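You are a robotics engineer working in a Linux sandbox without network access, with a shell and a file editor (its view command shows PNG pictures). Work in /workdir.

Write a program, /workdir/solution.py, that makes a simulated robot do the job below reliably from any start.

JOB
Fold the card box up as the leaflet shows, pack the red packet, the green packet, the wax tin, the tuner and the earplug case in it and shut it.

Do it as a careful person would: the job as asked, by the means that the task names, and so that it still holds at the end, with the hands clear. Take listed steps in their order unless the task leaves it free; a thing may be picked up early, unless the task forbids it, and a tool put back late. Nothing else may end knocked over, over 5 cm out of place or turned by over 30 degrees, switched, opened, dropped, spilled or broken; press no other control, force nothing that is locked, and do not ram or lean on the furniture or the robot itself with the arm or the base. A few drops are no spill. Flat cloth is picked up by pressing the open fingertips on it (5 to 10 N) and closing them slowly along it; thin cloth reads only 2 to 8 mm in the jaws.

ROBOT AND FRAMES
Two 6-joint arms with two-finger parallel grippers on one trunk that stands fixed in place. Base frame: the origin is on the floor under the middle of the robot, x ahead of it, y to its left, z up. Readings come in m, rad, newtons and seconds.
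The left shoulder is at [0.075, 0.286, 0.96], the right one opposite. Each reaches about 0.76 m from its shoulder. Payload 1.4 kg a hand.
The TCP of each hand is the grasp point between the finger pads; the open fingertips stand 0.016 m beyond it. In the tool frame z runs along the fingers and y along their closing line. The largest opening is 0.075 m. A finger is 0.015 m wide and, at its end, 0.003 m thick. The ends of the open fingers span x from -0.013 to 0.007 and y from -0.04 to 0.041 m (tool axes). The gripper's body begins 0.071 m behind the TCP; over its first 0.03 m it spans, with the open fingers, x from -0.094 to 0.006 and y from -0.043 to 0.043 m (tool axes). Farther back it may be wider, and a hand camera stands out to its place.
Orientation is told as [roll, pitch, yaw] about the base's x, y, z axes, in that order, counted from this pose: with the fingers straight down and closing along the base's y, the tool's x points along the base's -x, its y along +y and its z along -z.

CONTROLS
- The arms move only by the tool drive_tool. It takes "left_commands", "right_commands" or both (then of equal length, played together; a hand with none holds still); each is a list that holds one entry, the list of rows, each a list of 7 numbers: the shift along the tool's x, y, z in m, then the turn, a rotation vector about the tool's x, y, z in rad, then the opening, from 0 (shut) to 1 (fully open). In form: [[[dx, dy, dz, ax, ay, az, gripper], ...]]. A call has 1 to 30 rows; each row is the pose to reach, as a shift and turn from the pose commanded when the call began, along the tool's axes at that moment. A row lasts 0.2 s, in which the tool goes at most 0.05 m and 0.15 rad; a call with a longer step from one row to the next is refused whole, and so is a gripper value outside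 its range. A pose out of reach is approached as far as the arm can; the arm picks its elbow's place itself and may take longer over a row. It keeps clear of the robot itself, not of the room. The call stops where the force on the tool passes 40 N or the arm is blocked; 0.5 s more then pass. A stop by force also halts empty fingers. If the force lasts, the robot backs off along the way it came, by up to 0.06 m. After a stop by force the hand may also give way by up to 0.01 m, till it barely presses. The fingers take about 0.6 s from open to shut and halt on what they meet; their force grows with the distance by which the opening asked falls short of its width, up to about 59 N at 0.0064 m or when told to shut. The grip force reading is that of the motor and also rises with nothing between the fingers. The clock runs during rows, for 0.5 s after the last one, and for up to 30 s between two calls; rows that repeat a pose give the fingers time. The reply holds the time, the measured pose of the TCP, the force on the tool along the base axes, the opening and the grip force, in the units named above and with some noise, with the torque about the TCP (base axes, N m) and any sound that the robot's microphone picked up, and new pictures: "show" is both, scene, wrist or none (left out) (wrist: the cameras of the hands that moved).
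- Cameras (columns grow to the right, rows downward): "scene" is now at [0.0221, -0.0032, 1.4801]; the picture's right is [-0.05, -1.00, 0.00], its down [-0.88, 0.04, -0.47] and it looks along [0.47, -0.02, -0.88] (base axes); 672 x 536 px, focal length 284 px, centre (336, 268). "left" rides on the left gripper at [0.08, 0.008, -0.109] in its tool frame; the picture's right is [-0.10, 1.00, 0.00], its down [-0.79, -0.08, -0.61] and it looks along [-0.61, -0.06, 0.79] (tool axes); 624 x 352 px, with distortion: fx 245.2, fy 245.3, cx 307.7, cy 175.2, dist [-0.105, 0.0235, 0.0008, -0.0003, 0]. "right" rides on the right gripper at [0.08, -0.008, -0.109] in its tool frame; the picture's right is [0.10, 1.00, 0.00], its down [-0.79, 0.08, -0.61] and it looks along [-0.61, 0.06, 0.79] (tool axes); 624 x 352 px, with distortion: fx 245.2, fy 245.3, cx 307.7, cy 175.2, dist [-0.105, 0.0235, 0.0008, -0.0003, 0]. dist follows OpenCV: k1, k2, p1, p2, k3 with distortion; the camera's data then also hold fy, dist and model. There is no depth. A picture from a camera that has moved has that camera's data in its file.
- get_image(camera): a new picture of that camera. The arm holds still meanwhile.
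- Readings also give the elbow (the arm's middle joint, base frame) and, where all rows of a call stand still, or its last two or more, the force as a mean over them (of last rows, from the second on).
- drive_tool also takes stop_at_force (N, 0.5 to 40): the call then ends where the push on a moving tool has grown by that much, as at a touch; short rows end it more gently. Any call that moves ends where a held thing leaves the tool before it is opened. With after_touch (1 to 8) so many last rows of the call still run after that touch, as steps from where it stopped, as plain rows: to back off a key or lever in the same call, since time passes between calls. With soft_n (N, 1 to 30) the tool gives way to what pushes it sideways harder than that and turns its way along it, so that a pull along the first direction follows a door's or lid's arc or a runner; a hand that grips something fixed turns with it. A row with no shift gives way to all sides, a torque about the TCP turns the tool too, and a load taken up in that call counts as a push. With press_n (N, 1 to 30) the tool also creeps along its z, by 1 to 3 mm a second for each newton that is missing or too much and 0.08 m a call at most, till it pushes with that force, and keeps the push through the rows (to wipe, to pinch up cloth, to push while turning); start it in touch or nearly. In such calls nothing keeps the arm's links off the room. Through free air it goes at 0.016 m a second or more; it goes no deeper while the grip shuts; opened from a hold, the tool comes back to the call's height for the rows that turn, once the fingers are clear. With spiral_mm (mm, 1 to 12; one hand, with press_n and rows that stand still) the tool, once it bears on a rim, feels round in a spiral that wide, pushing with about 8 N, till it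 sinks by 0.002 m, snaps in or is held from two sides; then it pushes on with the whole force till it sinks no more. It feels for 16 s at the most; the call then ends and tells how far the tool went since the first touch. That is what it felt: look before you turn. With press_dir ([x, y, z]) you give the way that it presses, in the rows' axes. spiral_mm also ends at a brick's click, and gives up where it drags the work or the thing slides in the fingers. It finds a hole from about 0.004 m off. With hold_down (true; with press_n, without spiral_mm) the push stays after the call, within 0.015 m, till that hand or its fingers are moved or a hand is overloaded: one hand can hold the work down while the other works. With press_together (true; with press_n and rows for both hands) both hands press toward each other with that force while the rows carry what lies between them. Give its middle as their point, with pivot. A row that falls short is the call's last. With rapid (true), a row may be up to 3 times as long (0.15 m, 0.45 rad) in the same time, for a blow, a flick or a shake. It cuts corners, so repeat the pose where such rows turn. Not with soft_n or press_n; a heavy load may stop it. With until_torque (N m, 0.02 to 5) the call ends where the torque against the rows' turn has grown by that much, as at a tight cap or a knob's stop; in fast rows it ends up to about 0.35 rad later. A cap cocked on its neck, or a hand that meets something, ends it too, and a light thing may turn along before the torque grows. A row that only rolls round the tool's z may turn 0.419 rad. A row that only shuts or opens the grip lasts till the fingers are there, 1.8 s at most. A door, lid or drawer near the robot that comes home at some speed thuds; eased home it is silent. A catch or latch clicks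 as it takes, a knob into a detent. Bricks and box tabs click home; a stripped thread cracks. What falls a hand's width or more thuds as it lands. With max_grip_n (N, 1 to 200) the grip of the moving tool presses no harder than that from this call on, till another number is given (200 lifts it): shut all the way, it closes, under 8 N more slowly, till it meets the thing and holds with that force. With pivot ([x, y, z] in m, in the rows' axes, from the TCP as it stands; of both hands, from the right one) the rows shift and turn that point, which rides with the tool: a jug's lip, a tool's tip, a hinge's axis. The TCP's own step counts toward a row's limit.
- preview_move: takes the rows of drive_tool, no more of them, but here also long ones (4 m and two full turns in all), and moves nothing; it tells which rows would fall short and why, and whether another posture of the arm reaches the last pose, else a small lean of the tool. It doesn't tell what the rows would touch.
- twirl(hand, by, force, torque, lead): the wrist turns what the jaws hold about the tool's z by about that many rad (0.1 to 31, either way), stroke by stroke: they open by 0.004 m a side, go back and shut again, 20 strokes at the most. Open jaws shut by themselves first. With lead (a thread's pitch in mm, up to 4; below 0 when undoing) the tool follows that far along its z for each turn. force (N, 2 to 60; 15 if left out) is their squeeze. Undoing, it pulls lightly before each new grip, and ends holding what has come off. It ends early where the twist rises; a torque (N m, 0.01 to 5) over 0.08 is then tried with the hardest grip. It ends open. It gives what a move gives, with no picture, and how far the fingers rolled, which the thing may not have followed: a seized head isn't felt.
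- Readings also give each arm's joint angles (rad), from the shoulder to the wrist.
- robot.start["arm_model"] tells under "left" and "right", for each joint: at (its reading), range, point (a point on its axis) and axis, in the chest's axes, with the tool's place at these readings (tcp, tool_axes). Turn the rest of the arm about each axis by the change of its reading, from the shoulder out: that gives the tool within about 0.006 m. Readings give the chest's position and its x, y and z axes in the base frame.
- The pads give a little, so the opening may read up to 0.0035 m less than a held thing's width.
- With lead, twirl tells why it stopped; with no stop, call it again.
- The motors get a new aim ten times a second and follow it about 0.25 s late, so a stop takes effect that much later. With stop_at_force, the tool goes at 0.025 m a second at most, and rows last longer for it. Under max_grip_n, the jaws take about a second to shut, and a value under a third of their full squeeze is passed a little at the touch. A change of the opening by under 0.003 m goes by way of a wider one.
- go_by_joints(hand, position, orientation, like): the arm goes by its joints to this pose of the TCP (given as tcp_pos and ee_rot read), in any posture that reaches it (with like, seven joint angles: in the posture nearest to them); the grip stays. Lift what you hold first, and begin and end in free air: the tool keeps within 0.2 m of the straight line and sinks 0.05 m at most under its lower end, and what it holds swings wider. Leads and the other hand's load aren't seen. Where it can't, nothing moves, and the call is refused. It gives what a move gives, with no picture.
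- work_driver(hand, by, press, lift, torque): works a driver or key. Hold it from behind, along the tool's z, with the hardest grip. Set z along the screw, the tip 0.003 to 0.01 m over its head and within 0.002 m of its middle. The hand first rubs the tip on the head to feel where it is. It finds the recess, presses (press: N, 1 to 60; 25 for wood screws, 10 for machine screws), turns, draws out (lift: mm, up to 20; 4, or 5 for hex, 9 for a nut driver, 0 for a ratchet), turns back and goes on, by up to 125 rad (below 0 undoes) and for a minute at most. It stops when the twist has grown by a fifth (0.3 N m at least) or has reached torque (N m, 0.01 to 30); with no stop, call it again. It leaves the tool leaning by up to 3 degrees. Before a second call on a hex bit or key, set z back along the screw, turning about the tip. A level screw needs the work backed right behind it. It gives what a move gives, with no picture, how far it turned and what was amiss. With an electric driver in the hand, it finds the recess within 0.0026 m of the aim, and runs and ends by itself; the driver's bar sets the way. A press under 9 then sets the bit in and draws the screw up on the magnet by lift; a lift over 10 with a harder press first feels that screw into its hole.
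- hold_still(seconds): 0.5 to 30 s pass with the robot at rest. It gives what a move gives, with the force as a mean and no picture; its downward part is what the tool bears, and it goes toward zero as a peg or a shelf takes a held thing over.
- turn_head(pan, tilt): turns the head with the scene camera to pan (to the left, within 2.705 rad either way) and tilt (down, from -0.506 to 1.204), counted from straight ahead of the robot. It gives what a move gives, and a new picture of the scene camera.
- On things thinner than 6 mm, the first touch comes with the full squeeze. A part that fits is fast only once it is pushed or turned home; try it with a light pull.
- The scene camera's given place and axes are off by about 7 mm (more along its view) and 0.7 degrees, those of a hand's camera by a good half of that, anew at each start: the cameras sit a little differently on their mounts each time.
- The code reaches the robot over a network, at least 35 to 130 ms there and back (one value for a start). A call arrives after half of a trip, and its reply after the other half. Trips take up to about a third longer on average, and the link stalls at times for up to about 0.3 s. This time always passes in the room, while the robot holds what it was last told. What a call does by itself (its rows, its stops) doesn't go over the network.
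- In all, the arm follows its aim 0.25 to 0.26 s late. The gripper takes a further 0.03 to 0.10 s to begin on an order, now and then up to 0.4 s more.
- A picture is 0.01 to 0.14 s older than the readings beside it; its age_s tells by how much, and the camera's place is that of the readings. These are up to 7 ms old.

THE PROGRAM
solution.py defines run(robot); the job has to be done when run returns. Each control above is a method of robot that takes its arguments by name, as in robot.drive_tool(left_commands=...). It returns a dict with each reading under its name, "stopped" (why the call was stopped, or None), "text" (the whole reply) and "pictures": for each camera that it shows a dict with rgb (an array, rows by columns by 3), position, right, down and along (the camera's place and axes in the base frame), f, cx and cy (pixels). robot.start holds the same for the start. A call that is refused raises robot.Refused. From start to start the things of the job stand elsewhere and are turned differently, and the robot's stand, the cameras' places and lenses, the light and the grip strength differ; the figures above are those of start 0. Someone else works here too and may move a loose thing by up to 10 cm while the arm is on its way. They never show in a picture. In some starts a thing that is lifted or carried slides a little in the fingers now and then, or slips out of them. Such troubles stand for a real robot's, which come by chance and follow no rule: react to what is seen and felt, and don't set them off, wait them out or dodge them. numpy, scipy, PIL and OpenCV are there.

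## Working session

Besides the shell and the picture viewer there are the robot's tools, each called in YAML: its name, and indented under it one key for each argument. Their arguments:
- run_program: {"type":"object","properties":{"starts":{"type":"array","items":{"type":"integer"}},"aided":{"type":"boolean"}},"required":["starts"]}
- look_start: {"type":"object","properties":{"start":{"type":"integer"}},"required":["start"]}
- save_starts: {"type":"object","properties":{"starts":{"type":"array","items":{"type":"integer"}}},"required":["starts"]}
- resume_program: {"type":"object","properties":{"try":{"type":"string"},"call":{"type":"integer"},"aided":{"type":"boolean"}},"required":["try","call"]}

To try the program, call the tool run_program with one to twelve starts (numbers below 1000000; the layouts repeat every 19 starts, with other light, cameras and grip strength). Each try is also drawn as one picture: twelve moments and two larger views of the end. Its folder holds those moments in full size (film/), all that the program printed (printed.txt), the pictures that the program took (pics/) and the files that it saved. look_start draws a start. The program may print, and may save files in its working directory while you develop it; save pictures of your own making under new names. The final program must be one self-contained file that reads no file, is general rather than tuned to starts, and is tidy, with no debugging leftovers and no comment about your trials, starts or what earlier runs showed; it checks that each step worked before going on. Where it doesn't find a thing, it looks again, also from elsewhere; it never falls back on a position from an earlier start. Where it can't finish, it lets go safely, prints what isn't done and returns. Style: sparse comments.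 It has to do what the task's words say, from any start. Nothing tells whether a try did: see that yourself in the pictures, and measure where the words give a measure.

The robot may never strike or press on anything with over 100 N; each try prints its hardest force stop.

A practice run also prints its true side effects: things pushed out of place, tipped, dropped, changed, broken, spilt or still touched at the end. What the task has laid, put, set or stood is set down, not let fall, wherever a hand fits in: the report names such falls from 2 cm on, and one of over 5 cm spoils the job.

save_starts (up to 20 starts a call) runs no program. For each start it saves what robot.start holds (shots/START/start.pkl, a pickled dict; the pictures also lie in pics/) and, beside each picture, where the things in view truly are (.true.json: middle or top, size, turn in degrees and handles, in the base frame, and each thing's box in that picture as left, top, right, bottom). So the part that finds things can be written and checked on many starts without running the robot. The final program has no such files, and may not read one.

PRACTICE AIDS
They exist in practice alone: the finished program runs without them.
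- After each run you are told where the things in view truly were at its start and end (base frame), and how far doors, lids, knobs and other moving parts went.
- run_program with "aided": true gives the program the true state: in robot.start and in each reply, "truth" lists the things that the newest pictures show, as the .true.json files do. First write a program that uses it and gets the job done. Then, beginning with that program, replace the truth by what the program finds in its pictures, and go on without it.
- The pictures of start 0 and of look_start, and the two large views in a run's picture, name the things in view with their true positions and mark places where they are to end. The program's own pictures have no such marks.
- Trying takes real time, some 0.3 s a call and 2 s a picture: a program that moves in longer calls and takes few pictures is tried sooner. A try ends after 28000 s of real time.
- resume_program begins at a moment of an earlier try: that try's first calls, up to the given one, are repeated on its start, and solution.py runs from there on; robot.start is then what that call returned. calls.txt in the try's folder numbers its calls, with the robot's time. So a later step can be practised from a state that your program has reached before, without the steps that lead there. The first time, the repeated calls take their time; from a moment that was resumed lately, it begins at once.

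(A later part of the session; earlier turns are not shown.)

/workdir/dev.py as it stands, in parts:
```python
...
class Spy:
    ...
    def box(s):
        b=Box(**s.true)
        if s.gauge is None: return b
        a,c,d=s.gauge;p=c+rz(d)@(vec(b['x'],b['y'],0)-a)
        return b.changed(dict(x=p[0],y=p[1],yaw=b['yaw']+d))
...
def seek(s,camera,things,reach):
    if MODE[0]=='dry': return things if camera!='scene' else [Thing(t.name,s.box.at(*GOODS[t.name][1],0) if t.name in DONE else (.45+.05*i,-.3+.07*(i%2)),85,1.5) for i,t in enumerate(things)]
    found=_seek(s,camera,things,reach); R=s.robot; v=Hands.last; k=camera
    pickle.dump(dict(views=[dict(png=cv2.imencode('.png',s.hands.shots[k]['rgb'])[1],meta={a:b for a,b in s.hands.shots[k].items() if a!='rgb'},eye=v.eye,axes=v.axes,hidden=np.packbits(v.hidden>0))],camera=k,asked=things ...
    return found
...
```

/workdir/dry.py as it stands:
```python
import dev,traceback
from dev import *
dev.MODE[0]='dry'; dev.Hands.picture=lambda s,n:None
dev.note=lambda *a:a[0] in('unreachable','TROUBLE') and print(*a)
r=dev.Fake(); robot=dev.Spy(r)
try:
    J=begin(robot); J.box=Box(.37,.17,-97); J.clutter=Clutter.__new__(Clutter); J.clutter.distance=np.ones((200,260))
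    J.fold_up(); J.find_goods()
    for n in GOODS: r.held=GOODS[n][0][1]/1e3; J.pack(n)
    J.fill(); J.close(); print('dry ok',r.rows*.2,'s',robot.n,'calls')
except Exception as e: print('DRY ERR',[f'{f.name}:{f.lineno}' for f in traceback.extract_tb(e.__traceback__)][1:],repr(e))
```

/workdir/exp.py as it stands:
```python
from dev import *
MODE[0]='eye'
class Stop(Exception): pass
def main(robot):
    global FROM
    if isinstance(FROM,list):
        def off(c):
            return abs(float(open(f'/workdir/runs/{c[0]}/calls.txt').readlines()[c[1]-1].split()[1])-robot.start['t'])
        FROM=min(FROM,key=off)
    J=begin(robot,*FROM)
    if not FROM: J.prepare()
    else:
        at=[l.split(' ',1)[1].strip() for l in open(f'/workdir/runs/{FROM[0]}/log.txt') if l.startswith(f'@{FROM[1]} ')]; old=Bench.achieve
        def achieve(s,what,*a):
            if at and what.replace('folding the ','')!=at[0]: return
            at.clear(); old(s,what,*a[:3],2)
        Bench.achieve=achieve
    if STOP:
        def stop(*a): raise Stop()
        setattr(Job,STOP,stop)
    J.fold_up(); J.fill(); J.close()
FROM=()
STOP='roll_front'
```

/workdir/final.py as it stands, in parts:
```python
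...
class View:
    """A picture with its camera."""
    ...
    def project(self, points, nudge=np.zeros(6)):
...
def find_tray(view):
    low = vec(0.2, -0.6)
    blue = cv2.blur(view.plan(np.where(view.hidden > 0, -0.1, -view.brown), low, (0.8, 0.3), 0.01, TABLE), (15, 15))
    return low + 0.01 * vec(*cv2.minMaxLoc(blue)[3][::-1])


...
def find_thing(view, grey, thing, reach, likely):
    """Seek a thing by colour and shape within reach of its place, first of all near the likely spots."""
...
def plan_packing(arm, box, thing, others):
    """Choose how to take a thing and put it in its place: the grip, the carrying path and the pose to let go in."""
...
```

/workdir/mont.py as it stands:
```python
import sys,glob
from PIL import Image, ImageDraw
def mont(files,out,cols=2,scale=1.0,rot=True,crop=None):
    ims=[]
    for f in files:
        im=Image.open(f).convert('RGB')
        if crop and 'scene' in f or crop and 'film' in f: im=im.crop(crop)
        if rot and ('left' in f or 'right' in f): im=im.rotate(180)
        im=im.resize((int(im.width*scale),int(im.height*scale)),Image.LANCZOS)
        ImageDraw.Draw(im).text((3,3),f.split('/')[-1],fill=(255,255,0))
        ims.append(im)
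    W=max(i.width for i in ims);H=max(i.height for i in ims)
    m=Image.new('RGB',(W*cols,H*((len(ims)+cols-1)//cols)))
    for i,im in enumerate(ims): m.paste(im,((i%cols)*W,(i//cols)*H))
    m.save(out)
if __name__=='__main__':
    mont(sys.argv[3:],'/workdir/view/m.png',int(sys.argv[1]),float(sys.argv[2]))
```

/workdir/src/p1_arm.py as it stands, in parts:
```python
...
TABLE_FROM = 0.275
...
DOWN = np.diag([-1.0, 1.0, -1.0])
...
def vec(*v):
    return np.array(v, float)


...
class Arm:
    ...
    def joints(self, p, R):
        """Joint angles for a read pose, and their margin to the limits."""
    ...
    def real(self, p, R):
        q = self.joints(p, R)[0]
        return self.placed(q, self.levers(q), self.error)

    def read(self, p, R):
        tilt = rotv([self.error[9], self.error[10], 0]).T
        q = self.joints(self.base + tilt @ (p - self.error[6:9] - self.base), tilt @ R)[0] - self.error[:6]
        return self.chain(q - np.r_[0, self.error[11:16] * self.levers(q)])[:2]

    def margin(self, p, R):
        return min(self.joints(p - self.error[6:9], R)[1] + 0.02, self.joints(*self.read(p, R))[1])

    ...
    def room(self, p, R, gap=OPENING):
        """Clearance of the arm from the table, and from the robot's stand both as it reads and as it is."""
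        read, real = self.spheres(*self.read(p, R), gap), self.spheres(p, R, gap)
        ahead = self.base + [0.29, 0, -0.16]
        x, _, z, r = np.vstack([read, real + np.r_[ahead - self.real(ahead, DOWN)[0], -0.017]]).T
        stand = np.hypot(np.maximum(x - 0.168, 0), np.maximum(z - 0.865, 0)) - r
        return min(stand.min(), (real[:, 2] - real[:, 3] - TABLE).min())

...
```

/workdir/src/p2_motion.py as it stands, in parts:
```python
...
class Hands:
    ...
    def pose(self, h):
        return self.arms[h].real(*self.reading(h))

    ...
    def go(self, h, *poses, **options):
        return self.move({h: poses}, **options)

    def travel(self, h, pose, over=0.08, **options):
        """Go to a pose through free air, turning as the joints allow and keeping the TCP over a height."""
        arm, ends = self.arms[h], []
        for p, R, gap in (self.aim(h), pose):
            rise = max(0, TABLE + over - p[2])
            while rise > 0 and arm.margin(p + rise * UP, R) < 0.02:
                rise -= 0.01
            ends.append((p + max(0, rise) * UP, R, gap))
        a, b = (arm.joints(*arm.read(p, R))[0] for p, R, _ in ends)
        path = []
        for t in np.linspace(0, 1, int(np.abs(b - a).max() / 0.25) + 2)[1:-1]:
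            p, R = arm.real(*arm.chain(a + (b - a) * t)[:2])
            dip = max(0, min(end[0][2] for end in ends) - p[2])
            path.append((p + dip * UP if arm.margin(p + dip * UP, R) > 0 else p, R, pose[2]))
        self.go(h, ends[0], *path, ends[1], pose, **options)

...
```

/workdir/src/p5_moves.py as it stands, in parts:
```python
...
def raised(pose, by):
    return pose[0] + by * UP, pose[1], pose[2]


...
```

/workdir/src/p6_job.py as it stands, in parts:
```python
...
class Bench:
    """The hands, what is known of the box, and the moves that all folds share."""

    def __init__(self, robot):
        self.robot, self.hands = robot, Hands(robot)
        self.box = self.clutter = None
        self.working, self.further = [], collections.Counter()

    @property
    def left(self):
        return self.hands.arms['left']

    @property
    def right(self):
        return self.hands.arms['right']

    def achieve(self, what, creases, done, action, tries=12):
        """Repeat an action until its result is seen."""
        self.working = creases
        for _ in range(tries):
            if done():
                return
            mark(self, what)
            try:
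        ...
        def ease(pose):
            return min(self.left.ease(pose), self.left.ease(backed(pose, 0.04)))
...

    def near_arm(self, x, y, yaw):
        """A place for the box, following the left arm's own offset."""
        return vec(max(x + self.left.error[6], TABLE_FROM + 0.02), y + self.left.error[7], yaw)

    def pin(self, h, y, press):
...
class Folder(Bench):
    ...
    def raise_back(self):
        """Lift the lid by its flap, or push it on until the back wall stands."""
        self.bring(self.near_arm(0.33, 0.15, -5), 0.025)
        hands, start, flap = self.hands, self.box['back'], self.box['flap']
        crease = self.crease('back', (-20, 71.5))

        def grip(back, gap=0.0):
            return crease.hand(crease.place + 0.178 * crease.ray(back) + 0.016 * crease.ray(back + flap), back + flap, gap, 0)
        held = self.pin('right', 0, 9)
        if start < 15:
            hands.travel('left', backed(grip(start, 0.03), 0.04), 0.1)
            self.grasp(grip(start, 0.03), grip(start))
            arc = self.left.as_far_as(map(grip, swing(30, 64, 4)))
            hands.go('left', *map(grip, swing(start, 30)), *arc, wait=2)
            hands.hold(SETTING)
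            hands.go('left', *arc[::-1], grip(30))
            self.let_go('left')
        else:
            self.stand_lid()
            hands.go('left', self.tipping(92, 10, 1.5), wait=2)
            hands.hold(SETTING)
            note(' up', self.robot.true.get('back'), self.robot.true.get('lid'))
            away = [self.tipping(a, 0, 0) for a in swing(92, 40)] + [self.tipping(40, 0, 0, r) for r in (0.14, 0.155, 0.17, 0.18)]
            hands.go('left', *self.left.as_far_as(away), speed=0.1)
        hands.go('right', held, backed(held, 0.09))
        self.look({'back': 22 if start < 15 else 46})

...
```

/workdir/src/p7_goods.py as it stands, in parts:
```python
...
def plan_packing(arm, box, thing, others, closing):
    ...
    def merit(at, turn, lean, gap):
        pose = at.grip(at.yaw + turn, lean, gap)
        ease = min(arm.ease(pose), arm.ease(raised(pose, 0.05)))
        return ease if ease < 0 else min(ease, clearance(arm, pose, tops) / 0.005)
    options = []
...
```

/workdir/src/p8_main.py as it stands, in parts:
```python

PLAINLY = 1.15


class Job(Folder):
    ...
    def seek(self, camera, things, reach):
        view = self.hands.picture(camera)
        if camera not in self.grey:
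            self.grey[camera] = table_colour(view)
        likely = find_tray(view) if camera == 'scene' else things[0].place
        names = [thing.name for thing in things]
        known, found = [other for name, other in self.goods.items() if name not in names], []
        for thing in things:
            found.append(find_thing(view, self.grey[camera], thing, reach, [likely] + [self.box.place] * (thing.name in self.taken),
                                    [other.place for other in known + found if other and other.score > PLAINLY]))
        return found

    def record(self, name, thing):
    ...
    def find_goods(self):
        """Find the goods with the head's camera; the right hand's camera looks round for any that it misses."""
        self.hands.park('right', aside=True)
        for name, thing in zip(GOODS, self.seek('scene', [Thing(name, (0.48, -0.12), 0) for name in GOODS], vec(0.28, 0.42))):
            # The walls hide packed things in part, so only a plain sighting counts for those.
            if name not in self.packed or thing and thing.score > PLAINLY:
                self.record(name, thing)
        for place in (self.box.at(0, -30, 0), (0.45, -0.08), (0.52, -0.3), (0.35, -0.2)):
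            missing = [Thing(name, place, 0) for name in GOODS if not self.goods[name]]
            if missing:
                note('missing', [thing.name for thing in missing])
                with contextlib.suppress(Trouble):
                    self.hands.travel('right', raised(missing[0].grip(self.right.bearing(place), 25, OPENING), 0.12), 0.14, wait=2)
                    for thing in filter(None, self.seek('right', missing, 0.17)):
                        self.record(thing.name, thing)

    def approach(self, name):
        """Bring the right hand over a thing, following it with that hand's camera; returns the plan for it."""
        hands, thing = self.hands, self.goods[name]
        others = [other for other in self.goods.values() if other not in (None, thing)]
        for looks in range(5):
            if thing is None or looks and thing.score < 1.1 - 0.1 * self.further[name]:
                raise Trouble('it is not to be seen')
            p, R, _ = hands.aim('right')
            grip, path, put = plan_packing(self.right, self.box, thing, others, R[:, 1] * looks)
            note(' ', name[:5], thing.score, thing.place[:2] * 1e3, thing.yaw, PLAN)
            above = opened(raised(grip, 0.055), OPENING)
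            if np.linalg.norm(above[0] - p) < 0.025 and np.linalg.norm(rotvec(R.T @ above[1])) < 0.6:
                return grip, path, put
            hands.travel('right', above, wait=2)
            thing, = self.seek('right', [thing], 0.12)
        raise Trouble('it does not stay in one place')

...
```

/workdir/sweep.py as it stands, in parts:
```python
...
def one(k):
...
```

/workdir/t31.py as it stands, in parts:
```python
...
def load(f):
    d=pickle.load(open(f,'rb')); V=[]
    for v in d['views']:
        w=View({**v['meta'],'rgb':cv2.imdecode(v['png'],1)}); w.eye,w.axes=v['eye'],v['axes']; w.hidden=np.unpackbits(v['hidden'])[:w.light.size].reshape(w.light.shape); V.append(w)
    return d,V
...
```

```bash
cd /workdir && python - <<'E'
def rep(a,b):
    global s
    assert s.count(a)==1,a
    s=s.replace(a,b)
s=open('src/p6_job.py').read()
rep('''    def near_arm(self, x, y, yaw):
        """A place for the box, following the left arm's own offset."""
        return vec(max(x + self.left.error[6], TABLE_FROM + 0.02), y + self.left.error[7], yaw)
''','''    def near_arm(self, x, y, yaw, least=0.295):
        """A place for the box, following the left arm's own offset but keeping off the robot."""
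        return vec(max(x + self.left.error[6], least + self.left.drift[0]), y + self.left.error[7], yaw)
''')
rep("self.near_arm(0.33, 0.15, -5)","self.near_arm(0.33, 0.15, -5, 0.31)")
open('src/p6_job.py','w').write(s)
s=open('src/p1_arm.py').read()
rep('''        ahead = self.base + [0.29, 0, -0.16]
        x, _, z, r = np.vstack([read, real + np.r_[ahead - self.real(ahead, DOWN)[0], -0.017]]).T
''','''        x, _, z, r = np.vstack([read, real - np.r_[self.drift, 0.017]]).T
''')
rep('''    @property
    def tucked(self):''','''    @property
    def drift(self):
        """How far the head's camera, by which the arm is gauged, misplaces everything."""
        ahead = self.base + [0.29, 0, -0.16]
        return self.real(ahead, DOWN)[0] - ahead

    @property
    def tucked(self):''')
open('src/p1_arm.py','w').write(s)
s=open('src/p2_motion.py').read()
rep("self.go(h, ends[0], *path, ends[1], pose, **options)","self.go(h, ends[0], *path, ends[1], pose, anyhow=arm.margin(*pose[:2]) > -0.01, **options)")
open('src/p2_motion.py','w').write(s)
E
time python sweep.py 2 16 d-8 l4
```

```text
2: ok 372
16: ok 372
d-8: ok 372
l4: ROOM 0.001 left 3 fold_flap:179 let_go:160 | unreachable (18 22 array( 599.2 -239.1  800.1) array(  0.2  77.5  22.2  76.7  55.2 -83.7)) | DRY ERR pack:108 pack:76 approach:69 travel:112 go:96 move:58 Trouble(the right hand cannot reach)
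real	0m21.096s
user	0m41.164s
sys	0m0.126s
```

```bash
cd /workdir && cat > t41.py <<'E'
from sweep import *
import dev
_pp=dev.plan_packing
def pp(arm,*a):
    g,path,put=_pp(arm,*a)
    print(dev.PLAN,g[0]*1e3,[(round(arm.margin(*raised(g,z)[:2]),3),np.degrees(arm.joints(*arm.read(*raised(g,z)[:2]))[0])) for z in(0,.05,.055)],file=sys.stderr); return g,path,put
dev.plan_packing=pp
print(one('l4'))
E
python t41.py 2>&1 | tail -3 | sed 's/np.float64//g; s/array//g'
```

```text
[1.38, 0.044, 56.0, 5.0, 85.0, 5.0] [ 549.2 -301.1  744.9] [((0.468), ([  1.3,  66.5,  54.6,  55.5,  82. , -53.6])), ((0.39), ([  1.3,  62.3,  51.1,  63.1,  82. , -53.6])), ((0.378), ([  1.3,  62. ,  50.5,  64. ,  82. , -53.6]))]
[0.02, 0.03, 79.0, 35.0, 85.0, 35.0] [ 599.2 -239.1  745.1] [((0.054), ([ -1.1,  79.8,  29.4,  67.5,  50.9, -85.2])), ((-0.011), ([ -1.1,  79.2,  19.3,  78.2,  50.9, -85.2])), ((-0.02), ([ -1.1,  81.2,  14. ,  81.5,  50.9, -85.2]))]
l4: ROOM 0.001 left 3 fold_flap:179 let_go:160 | unreachable (18 22 ( 599.2 -239.1  800.1) (  0.2  77.5  22.2  76.7  55.2 -83.7)) | DRY ERR pack:108 pack:76 approach:69 travel:112 go:96 move:58 Trouble(the right hand cannot reach)
```

```bash
cd /workdir && python - <<'E'
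def rep(a,b):
    global s
    assert s.count(a)==1,a
    s=s.replace(a,b)
s=open('src/p2_motion.py').read()
rep("pose, anyhow=arm.margin(*pose[:2]) > -0.01, **options)","pose, **options)")
open('src/p2_motion.py','w').write(s)
s=open('src/p7_goods.py').read()
rep("arm.ease(raised(pose, 0.05)))\n        return ease if ease < 0 else","arm.ease(raised(pose, 0.06)))\n        return -9 if ease < 0 else")
open('src/p7_goods.py','w').write(s)
E
python t41.py 2>&1 | tail -1; sed -i "s/^STOP=.*/STOP=None/" exp.py
```

```text
l4: ROOM 0.001 left 3 fold_flap:179 let_go:160 | ok 372
```

```bash
cd /workdir && cat runs/098_start204/printed.txt; ls runs/098_start204/pics | grep png | tail -62 | tr '\n' ' '
```

```text
packing the tuner: it is not to be seen
packing the tuner: it is not between the fingers
packing the tuner: it is not to be seen
The box is folded, packed and shut.
503_scene.png 504_right.png 505_left.png 513_scene.png 514_right.png 515_left.png 523_scene.png 524_right.png 525_left.png 532_scene.png 533_right.png 534_left.png 546_scene.png 547_right.png 548_left.png 559_scene.png 560_right.png 561_left.png 563_scene.png 565_right.png 581_scene.png 582_right.png 583_left.png 585_scene.png 587_right.png 606_scene.png 607_right.png 608_left.png 610_scene.png 612_right.png 628_scene.png 629_right.png 630_left.png 632_scene.png 634_right.png 639_scene.png 640_right.png 641_left.png 643_scene.png 645_right.png 657_scene.png 658_right.png 659_left.png 661_scene.png 663_right.png 668_scene.png 669_right.png 670_left.png 672_scene.png 674_right.png 690_scene.png 691_right.png 692_left.png 694_scene.png 696_right.png 712_scene.png 713_right.png 714_left.png 716_scene.png 735_scene.png 736_right.png 737_left.png 
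```

```bash
cd /workdir && d=runs/098_start204/pics; python mont.py 2 1 $d/634_right.png $d/645_right.png $d/663_right.png $d/674_right.png
```

```text
(no output)
```

View /workdir/view/m.png

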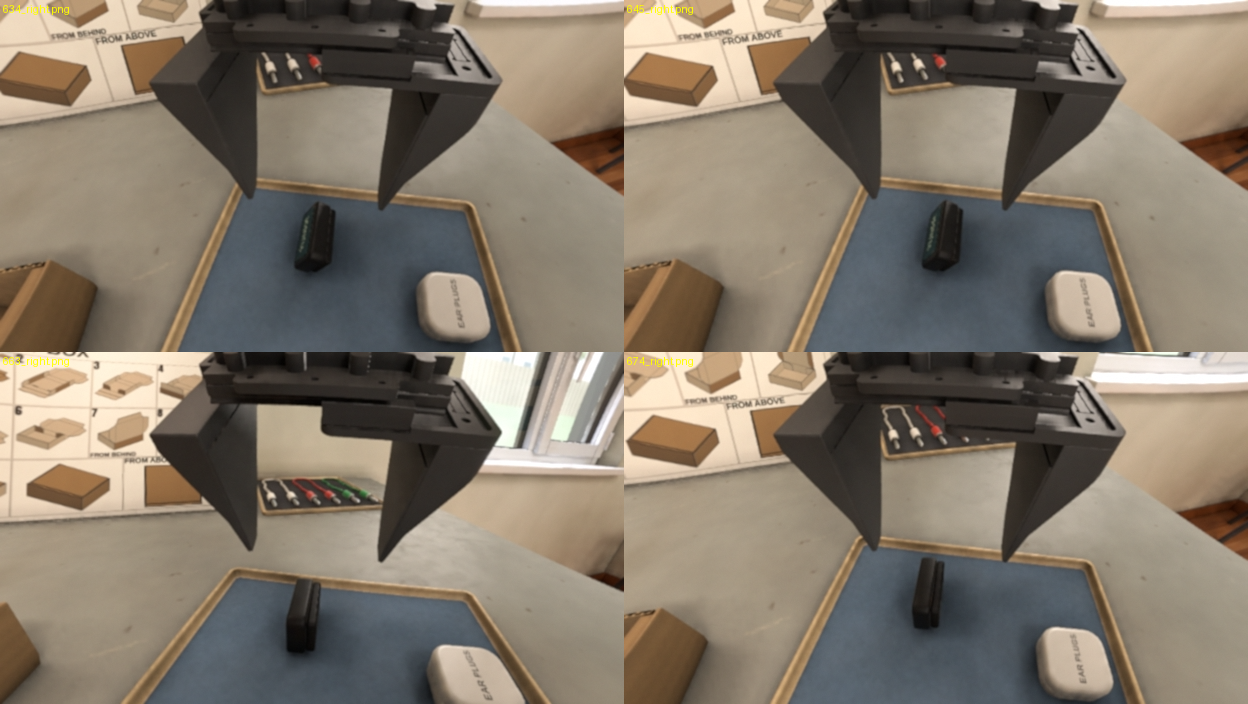

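```bash
cd /workdir && python - <<'E'
import cv2,glob,json,numpy as np
from dev import *
T=[]
for f in sorted(glob.glob('runs/098_start204/pics/*_scene.png')):
    m=json.load(open(f[:-3]+'json')); im=cv2.imread(f); v=View({**m,'rgb':im}); u,w=v.project(vec(.39,-.13,.73)).astype(int)
    c=cv2.resize(im[w-38:w+38,u-42:u+42],None,fx=1.5,fy=1.5,interpolation=cv2.INTER_CUBIC); cv2.putText(c,f.split('/')[-1][:3],(2,12),0,.45,(0,255,255)); T.append(c)
T+=[T[0]*0]*(-len(T)%10)
cv2.imwrite('view/m.png',np.vstack([np.hstack(T[i:i+10]) for i in range(0,len(T),10)]))
E
```

```text
(no output)
```

View /workdir/view/m.png

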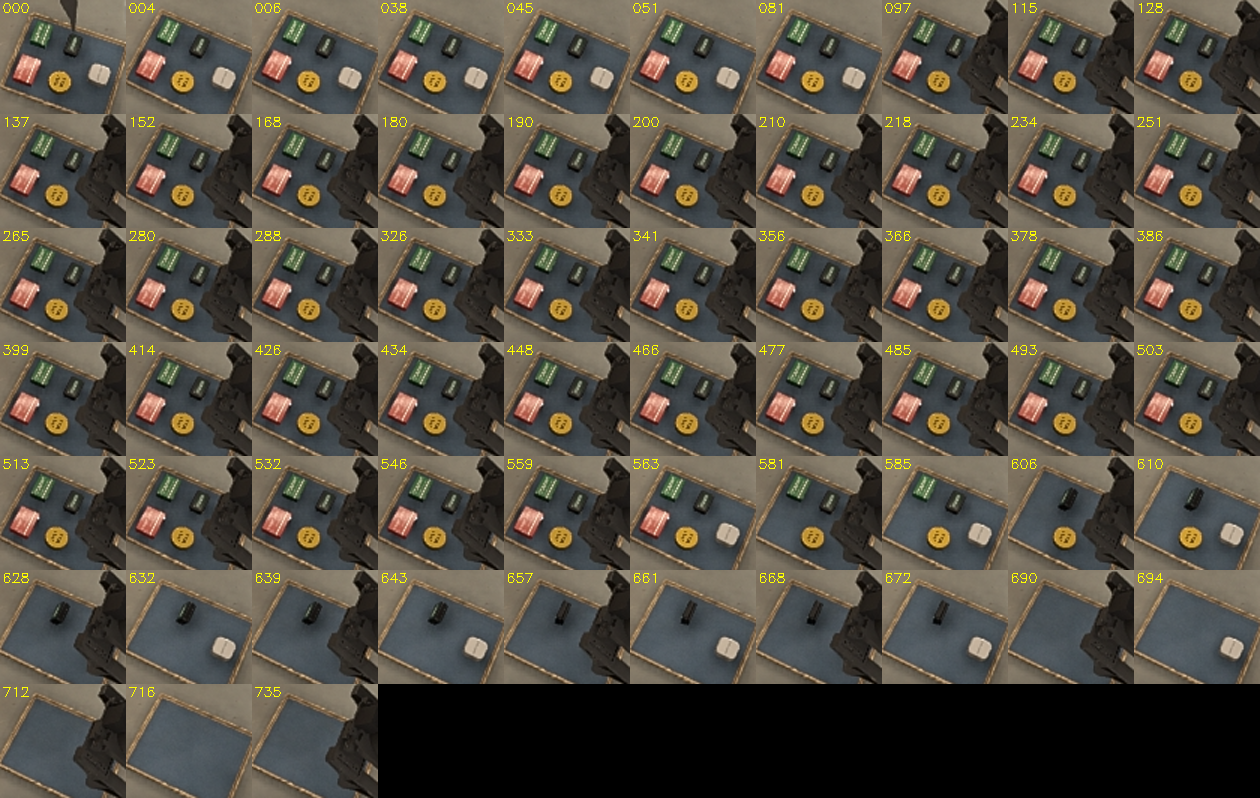

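```bash
cd /workdir && d=runs/098_start204/pics; python mont.py 2 1 $d/587_right.png $d/607_right.png $d/713_right.png $d/714_left.png; sed -n 550,578p runs/098_start204/calls.txt | tr '\n' ';'; cat $d/587_right.json | tr -d ' \n' | cut -c1-400
```

```text
550 1448.8 s drive_tool;551 1449.8 s drive_tool;552 1450.6 s drive_tool;553 1451.5 s drive_tool;554 1452.3 s drive_tool;555 1453.1 s drive_tool;556 1454.0 s drive_tool;557 1456.8 s drive_tool;558 1458.0 s drive_tool;559 1458.9 s drive_tool;560 1464.5 s drive_tool;561 1465.5 s drive_tool;562 1466.4 s drive_tool;563 1467.2 s drive_tool;564 1468.1 s drive_tool;565 1469.7 s drive_tool;566 1471.3 s drive_tool;567 1475.4 s drive_tool;568 1475.5 s get_image;569 1475.7 s get_image;570 1475.8 s get_image;571 1480.3 s drive_tool;572 1480.4 s get_image;573 1486.6 s drive_tool;574 1486.8 s get_image;575 1488.4 s drive_tool;576 1489.5 s drive_tool;577 1490.3 s drive_tool;578 1491.1 s drive_tool;{"position":[0.3259,-0.0306,0.8797],"right":[0.3852,0.9213,0.0529],"down":[0.4427,-0.2348,0.8654],"along":[0.8098,-0.31,-0.4982],"f":245.2,"cx":307.7,"cy":175.2,"fy":245.3,"dist":[-0.105,0.0235,0.0008,-0.0003,0],"model":"radial","age_s":0.038}
```

View /workdir/view/m.png

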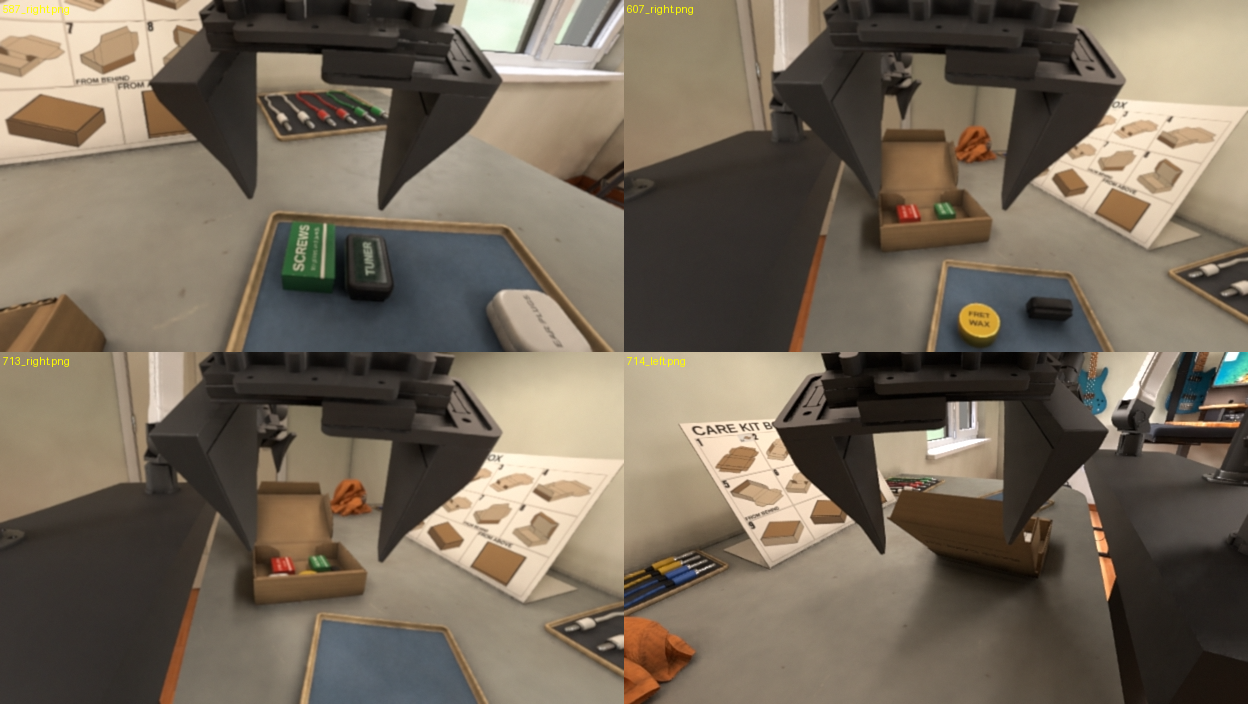

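```bash
cd /workdir && python - <<'E'
def rep(a,b):
    global s
    assert s.count(a)==1,a
    s=s.replace(a,b)
s=open('src/p8_main.py').read()
rep('''        likely = find_tray(view) if camera == 'scene' else things[0].place
        names = [thing.name for thing in things]
        known, found = [other for name, other in self.goods.items() if name not in names], []
        for thing in things:
            found.append(find_thing(view, self.grey[camera], thing, reach, [likely] + [self.box.place] * (thing.name in self.taken),
                                    [other.place for other in known + found if other and other.score > PLAINLY]))
        return found
''','''        known = {} if camera == 'scene' else dict(self.goods)
        for thing in things:
            likely = [find_tray(view) if camera == 'scene' else thing.place] + [self.box.place] * (thing.name in self.taken)
            occupied = [other.place for other in plainly_seen(known.values()) if other.name != thing.name]
            known[thing.name] = find_thing(view, self.grey[camera], thing, reach, likely, occupied)
        return [known[thing.name] for thing in things]
''')
rep('''PLAINLY = 1.15

''','''def plainly_seen(things):
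    return [thing for thing in things if thing and thing.score > 1.15]

''')
rep("if name not in self.packed or thing and thing.score > PLAINLY:","if name not in self.packed or plainly_seen([thing]):")
rep('''            thing, = self.seek('right', [thing], 0.12)
''','''            thing, *beside = self.seek('right', [thing, *(other for other in others if other.name not in self.packed)], 0.12)
''')
rep('''        others = [other for other in self.goods.values() if other not in (None, thing)]
''','''        others, beside = [other for other in self.goods.values() if other not in (None, thing)], []
''')
rep("plan_packing(self.right, self.box, thing, others, R","plan_packing(self.right, self.box, thing, others + plainly_seen(beside), R")
open('src/p8_main.py','w').write(s)
E
grep -n PLAINLY src/*.py; cat > t42.py <<'E'
from dev import *
import glob
n=0;t0=time.process_time(); miss=0; bad=[]; good=[]
for f in sorted(glob.glob('runs/097*/seek*.pkl')):
    d=pickle.load(open(f,'rb'))
    if d['camera']=='scene': goods={t.name:t for t in d['found'] if t}; continue
    w=d['views'][0]; rgb=cv2.imdecode(w['png'],1); v=View({**w['meta'],'rgb':rgb}); v.eye,v.axes=w['eye'],w['axes']; v.hidden=np.unpackbits(w['hidden'])[:rgb.shape[0]*rgb.shape[1]].reshape(rgb.shape[:2]).astype(np.float32)
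    tgt=d['found'][0]
    if not tgt: continue
    known={**goods,tgt.name:tgt}
    for t in goods.values():
        if list(GOODS).index(t.name)<=list(GOODS).index(tgt.name): continue
        g=find_thing(v,d['grey'],t,.12,[t.place],[o.place for o in plainly_seen(known.values()) if o.name!=t.name]); n+=1; known[t.name]=g
        if not plainly_seen([g]): miss+=1; continue
        e=np.linalg.norm(g.place-t.place)*1e3
        (bad if e>8 else good).append((f[9:16],t.name,round(e),round(float(g.score),2),round(np.linalg.norm(g.place-tgt.place)*1e3)))
print(n,miss,len(good),bad,(time.process_time()-t0)/n)
E
python t42.py; python dry.py | tail -2
```

```text
100 44 55 [('start62', 'tuner', 61, 1.16, 95)] 0.49935102898000006
dry ok 682.8000000000001 s 372 calls
```

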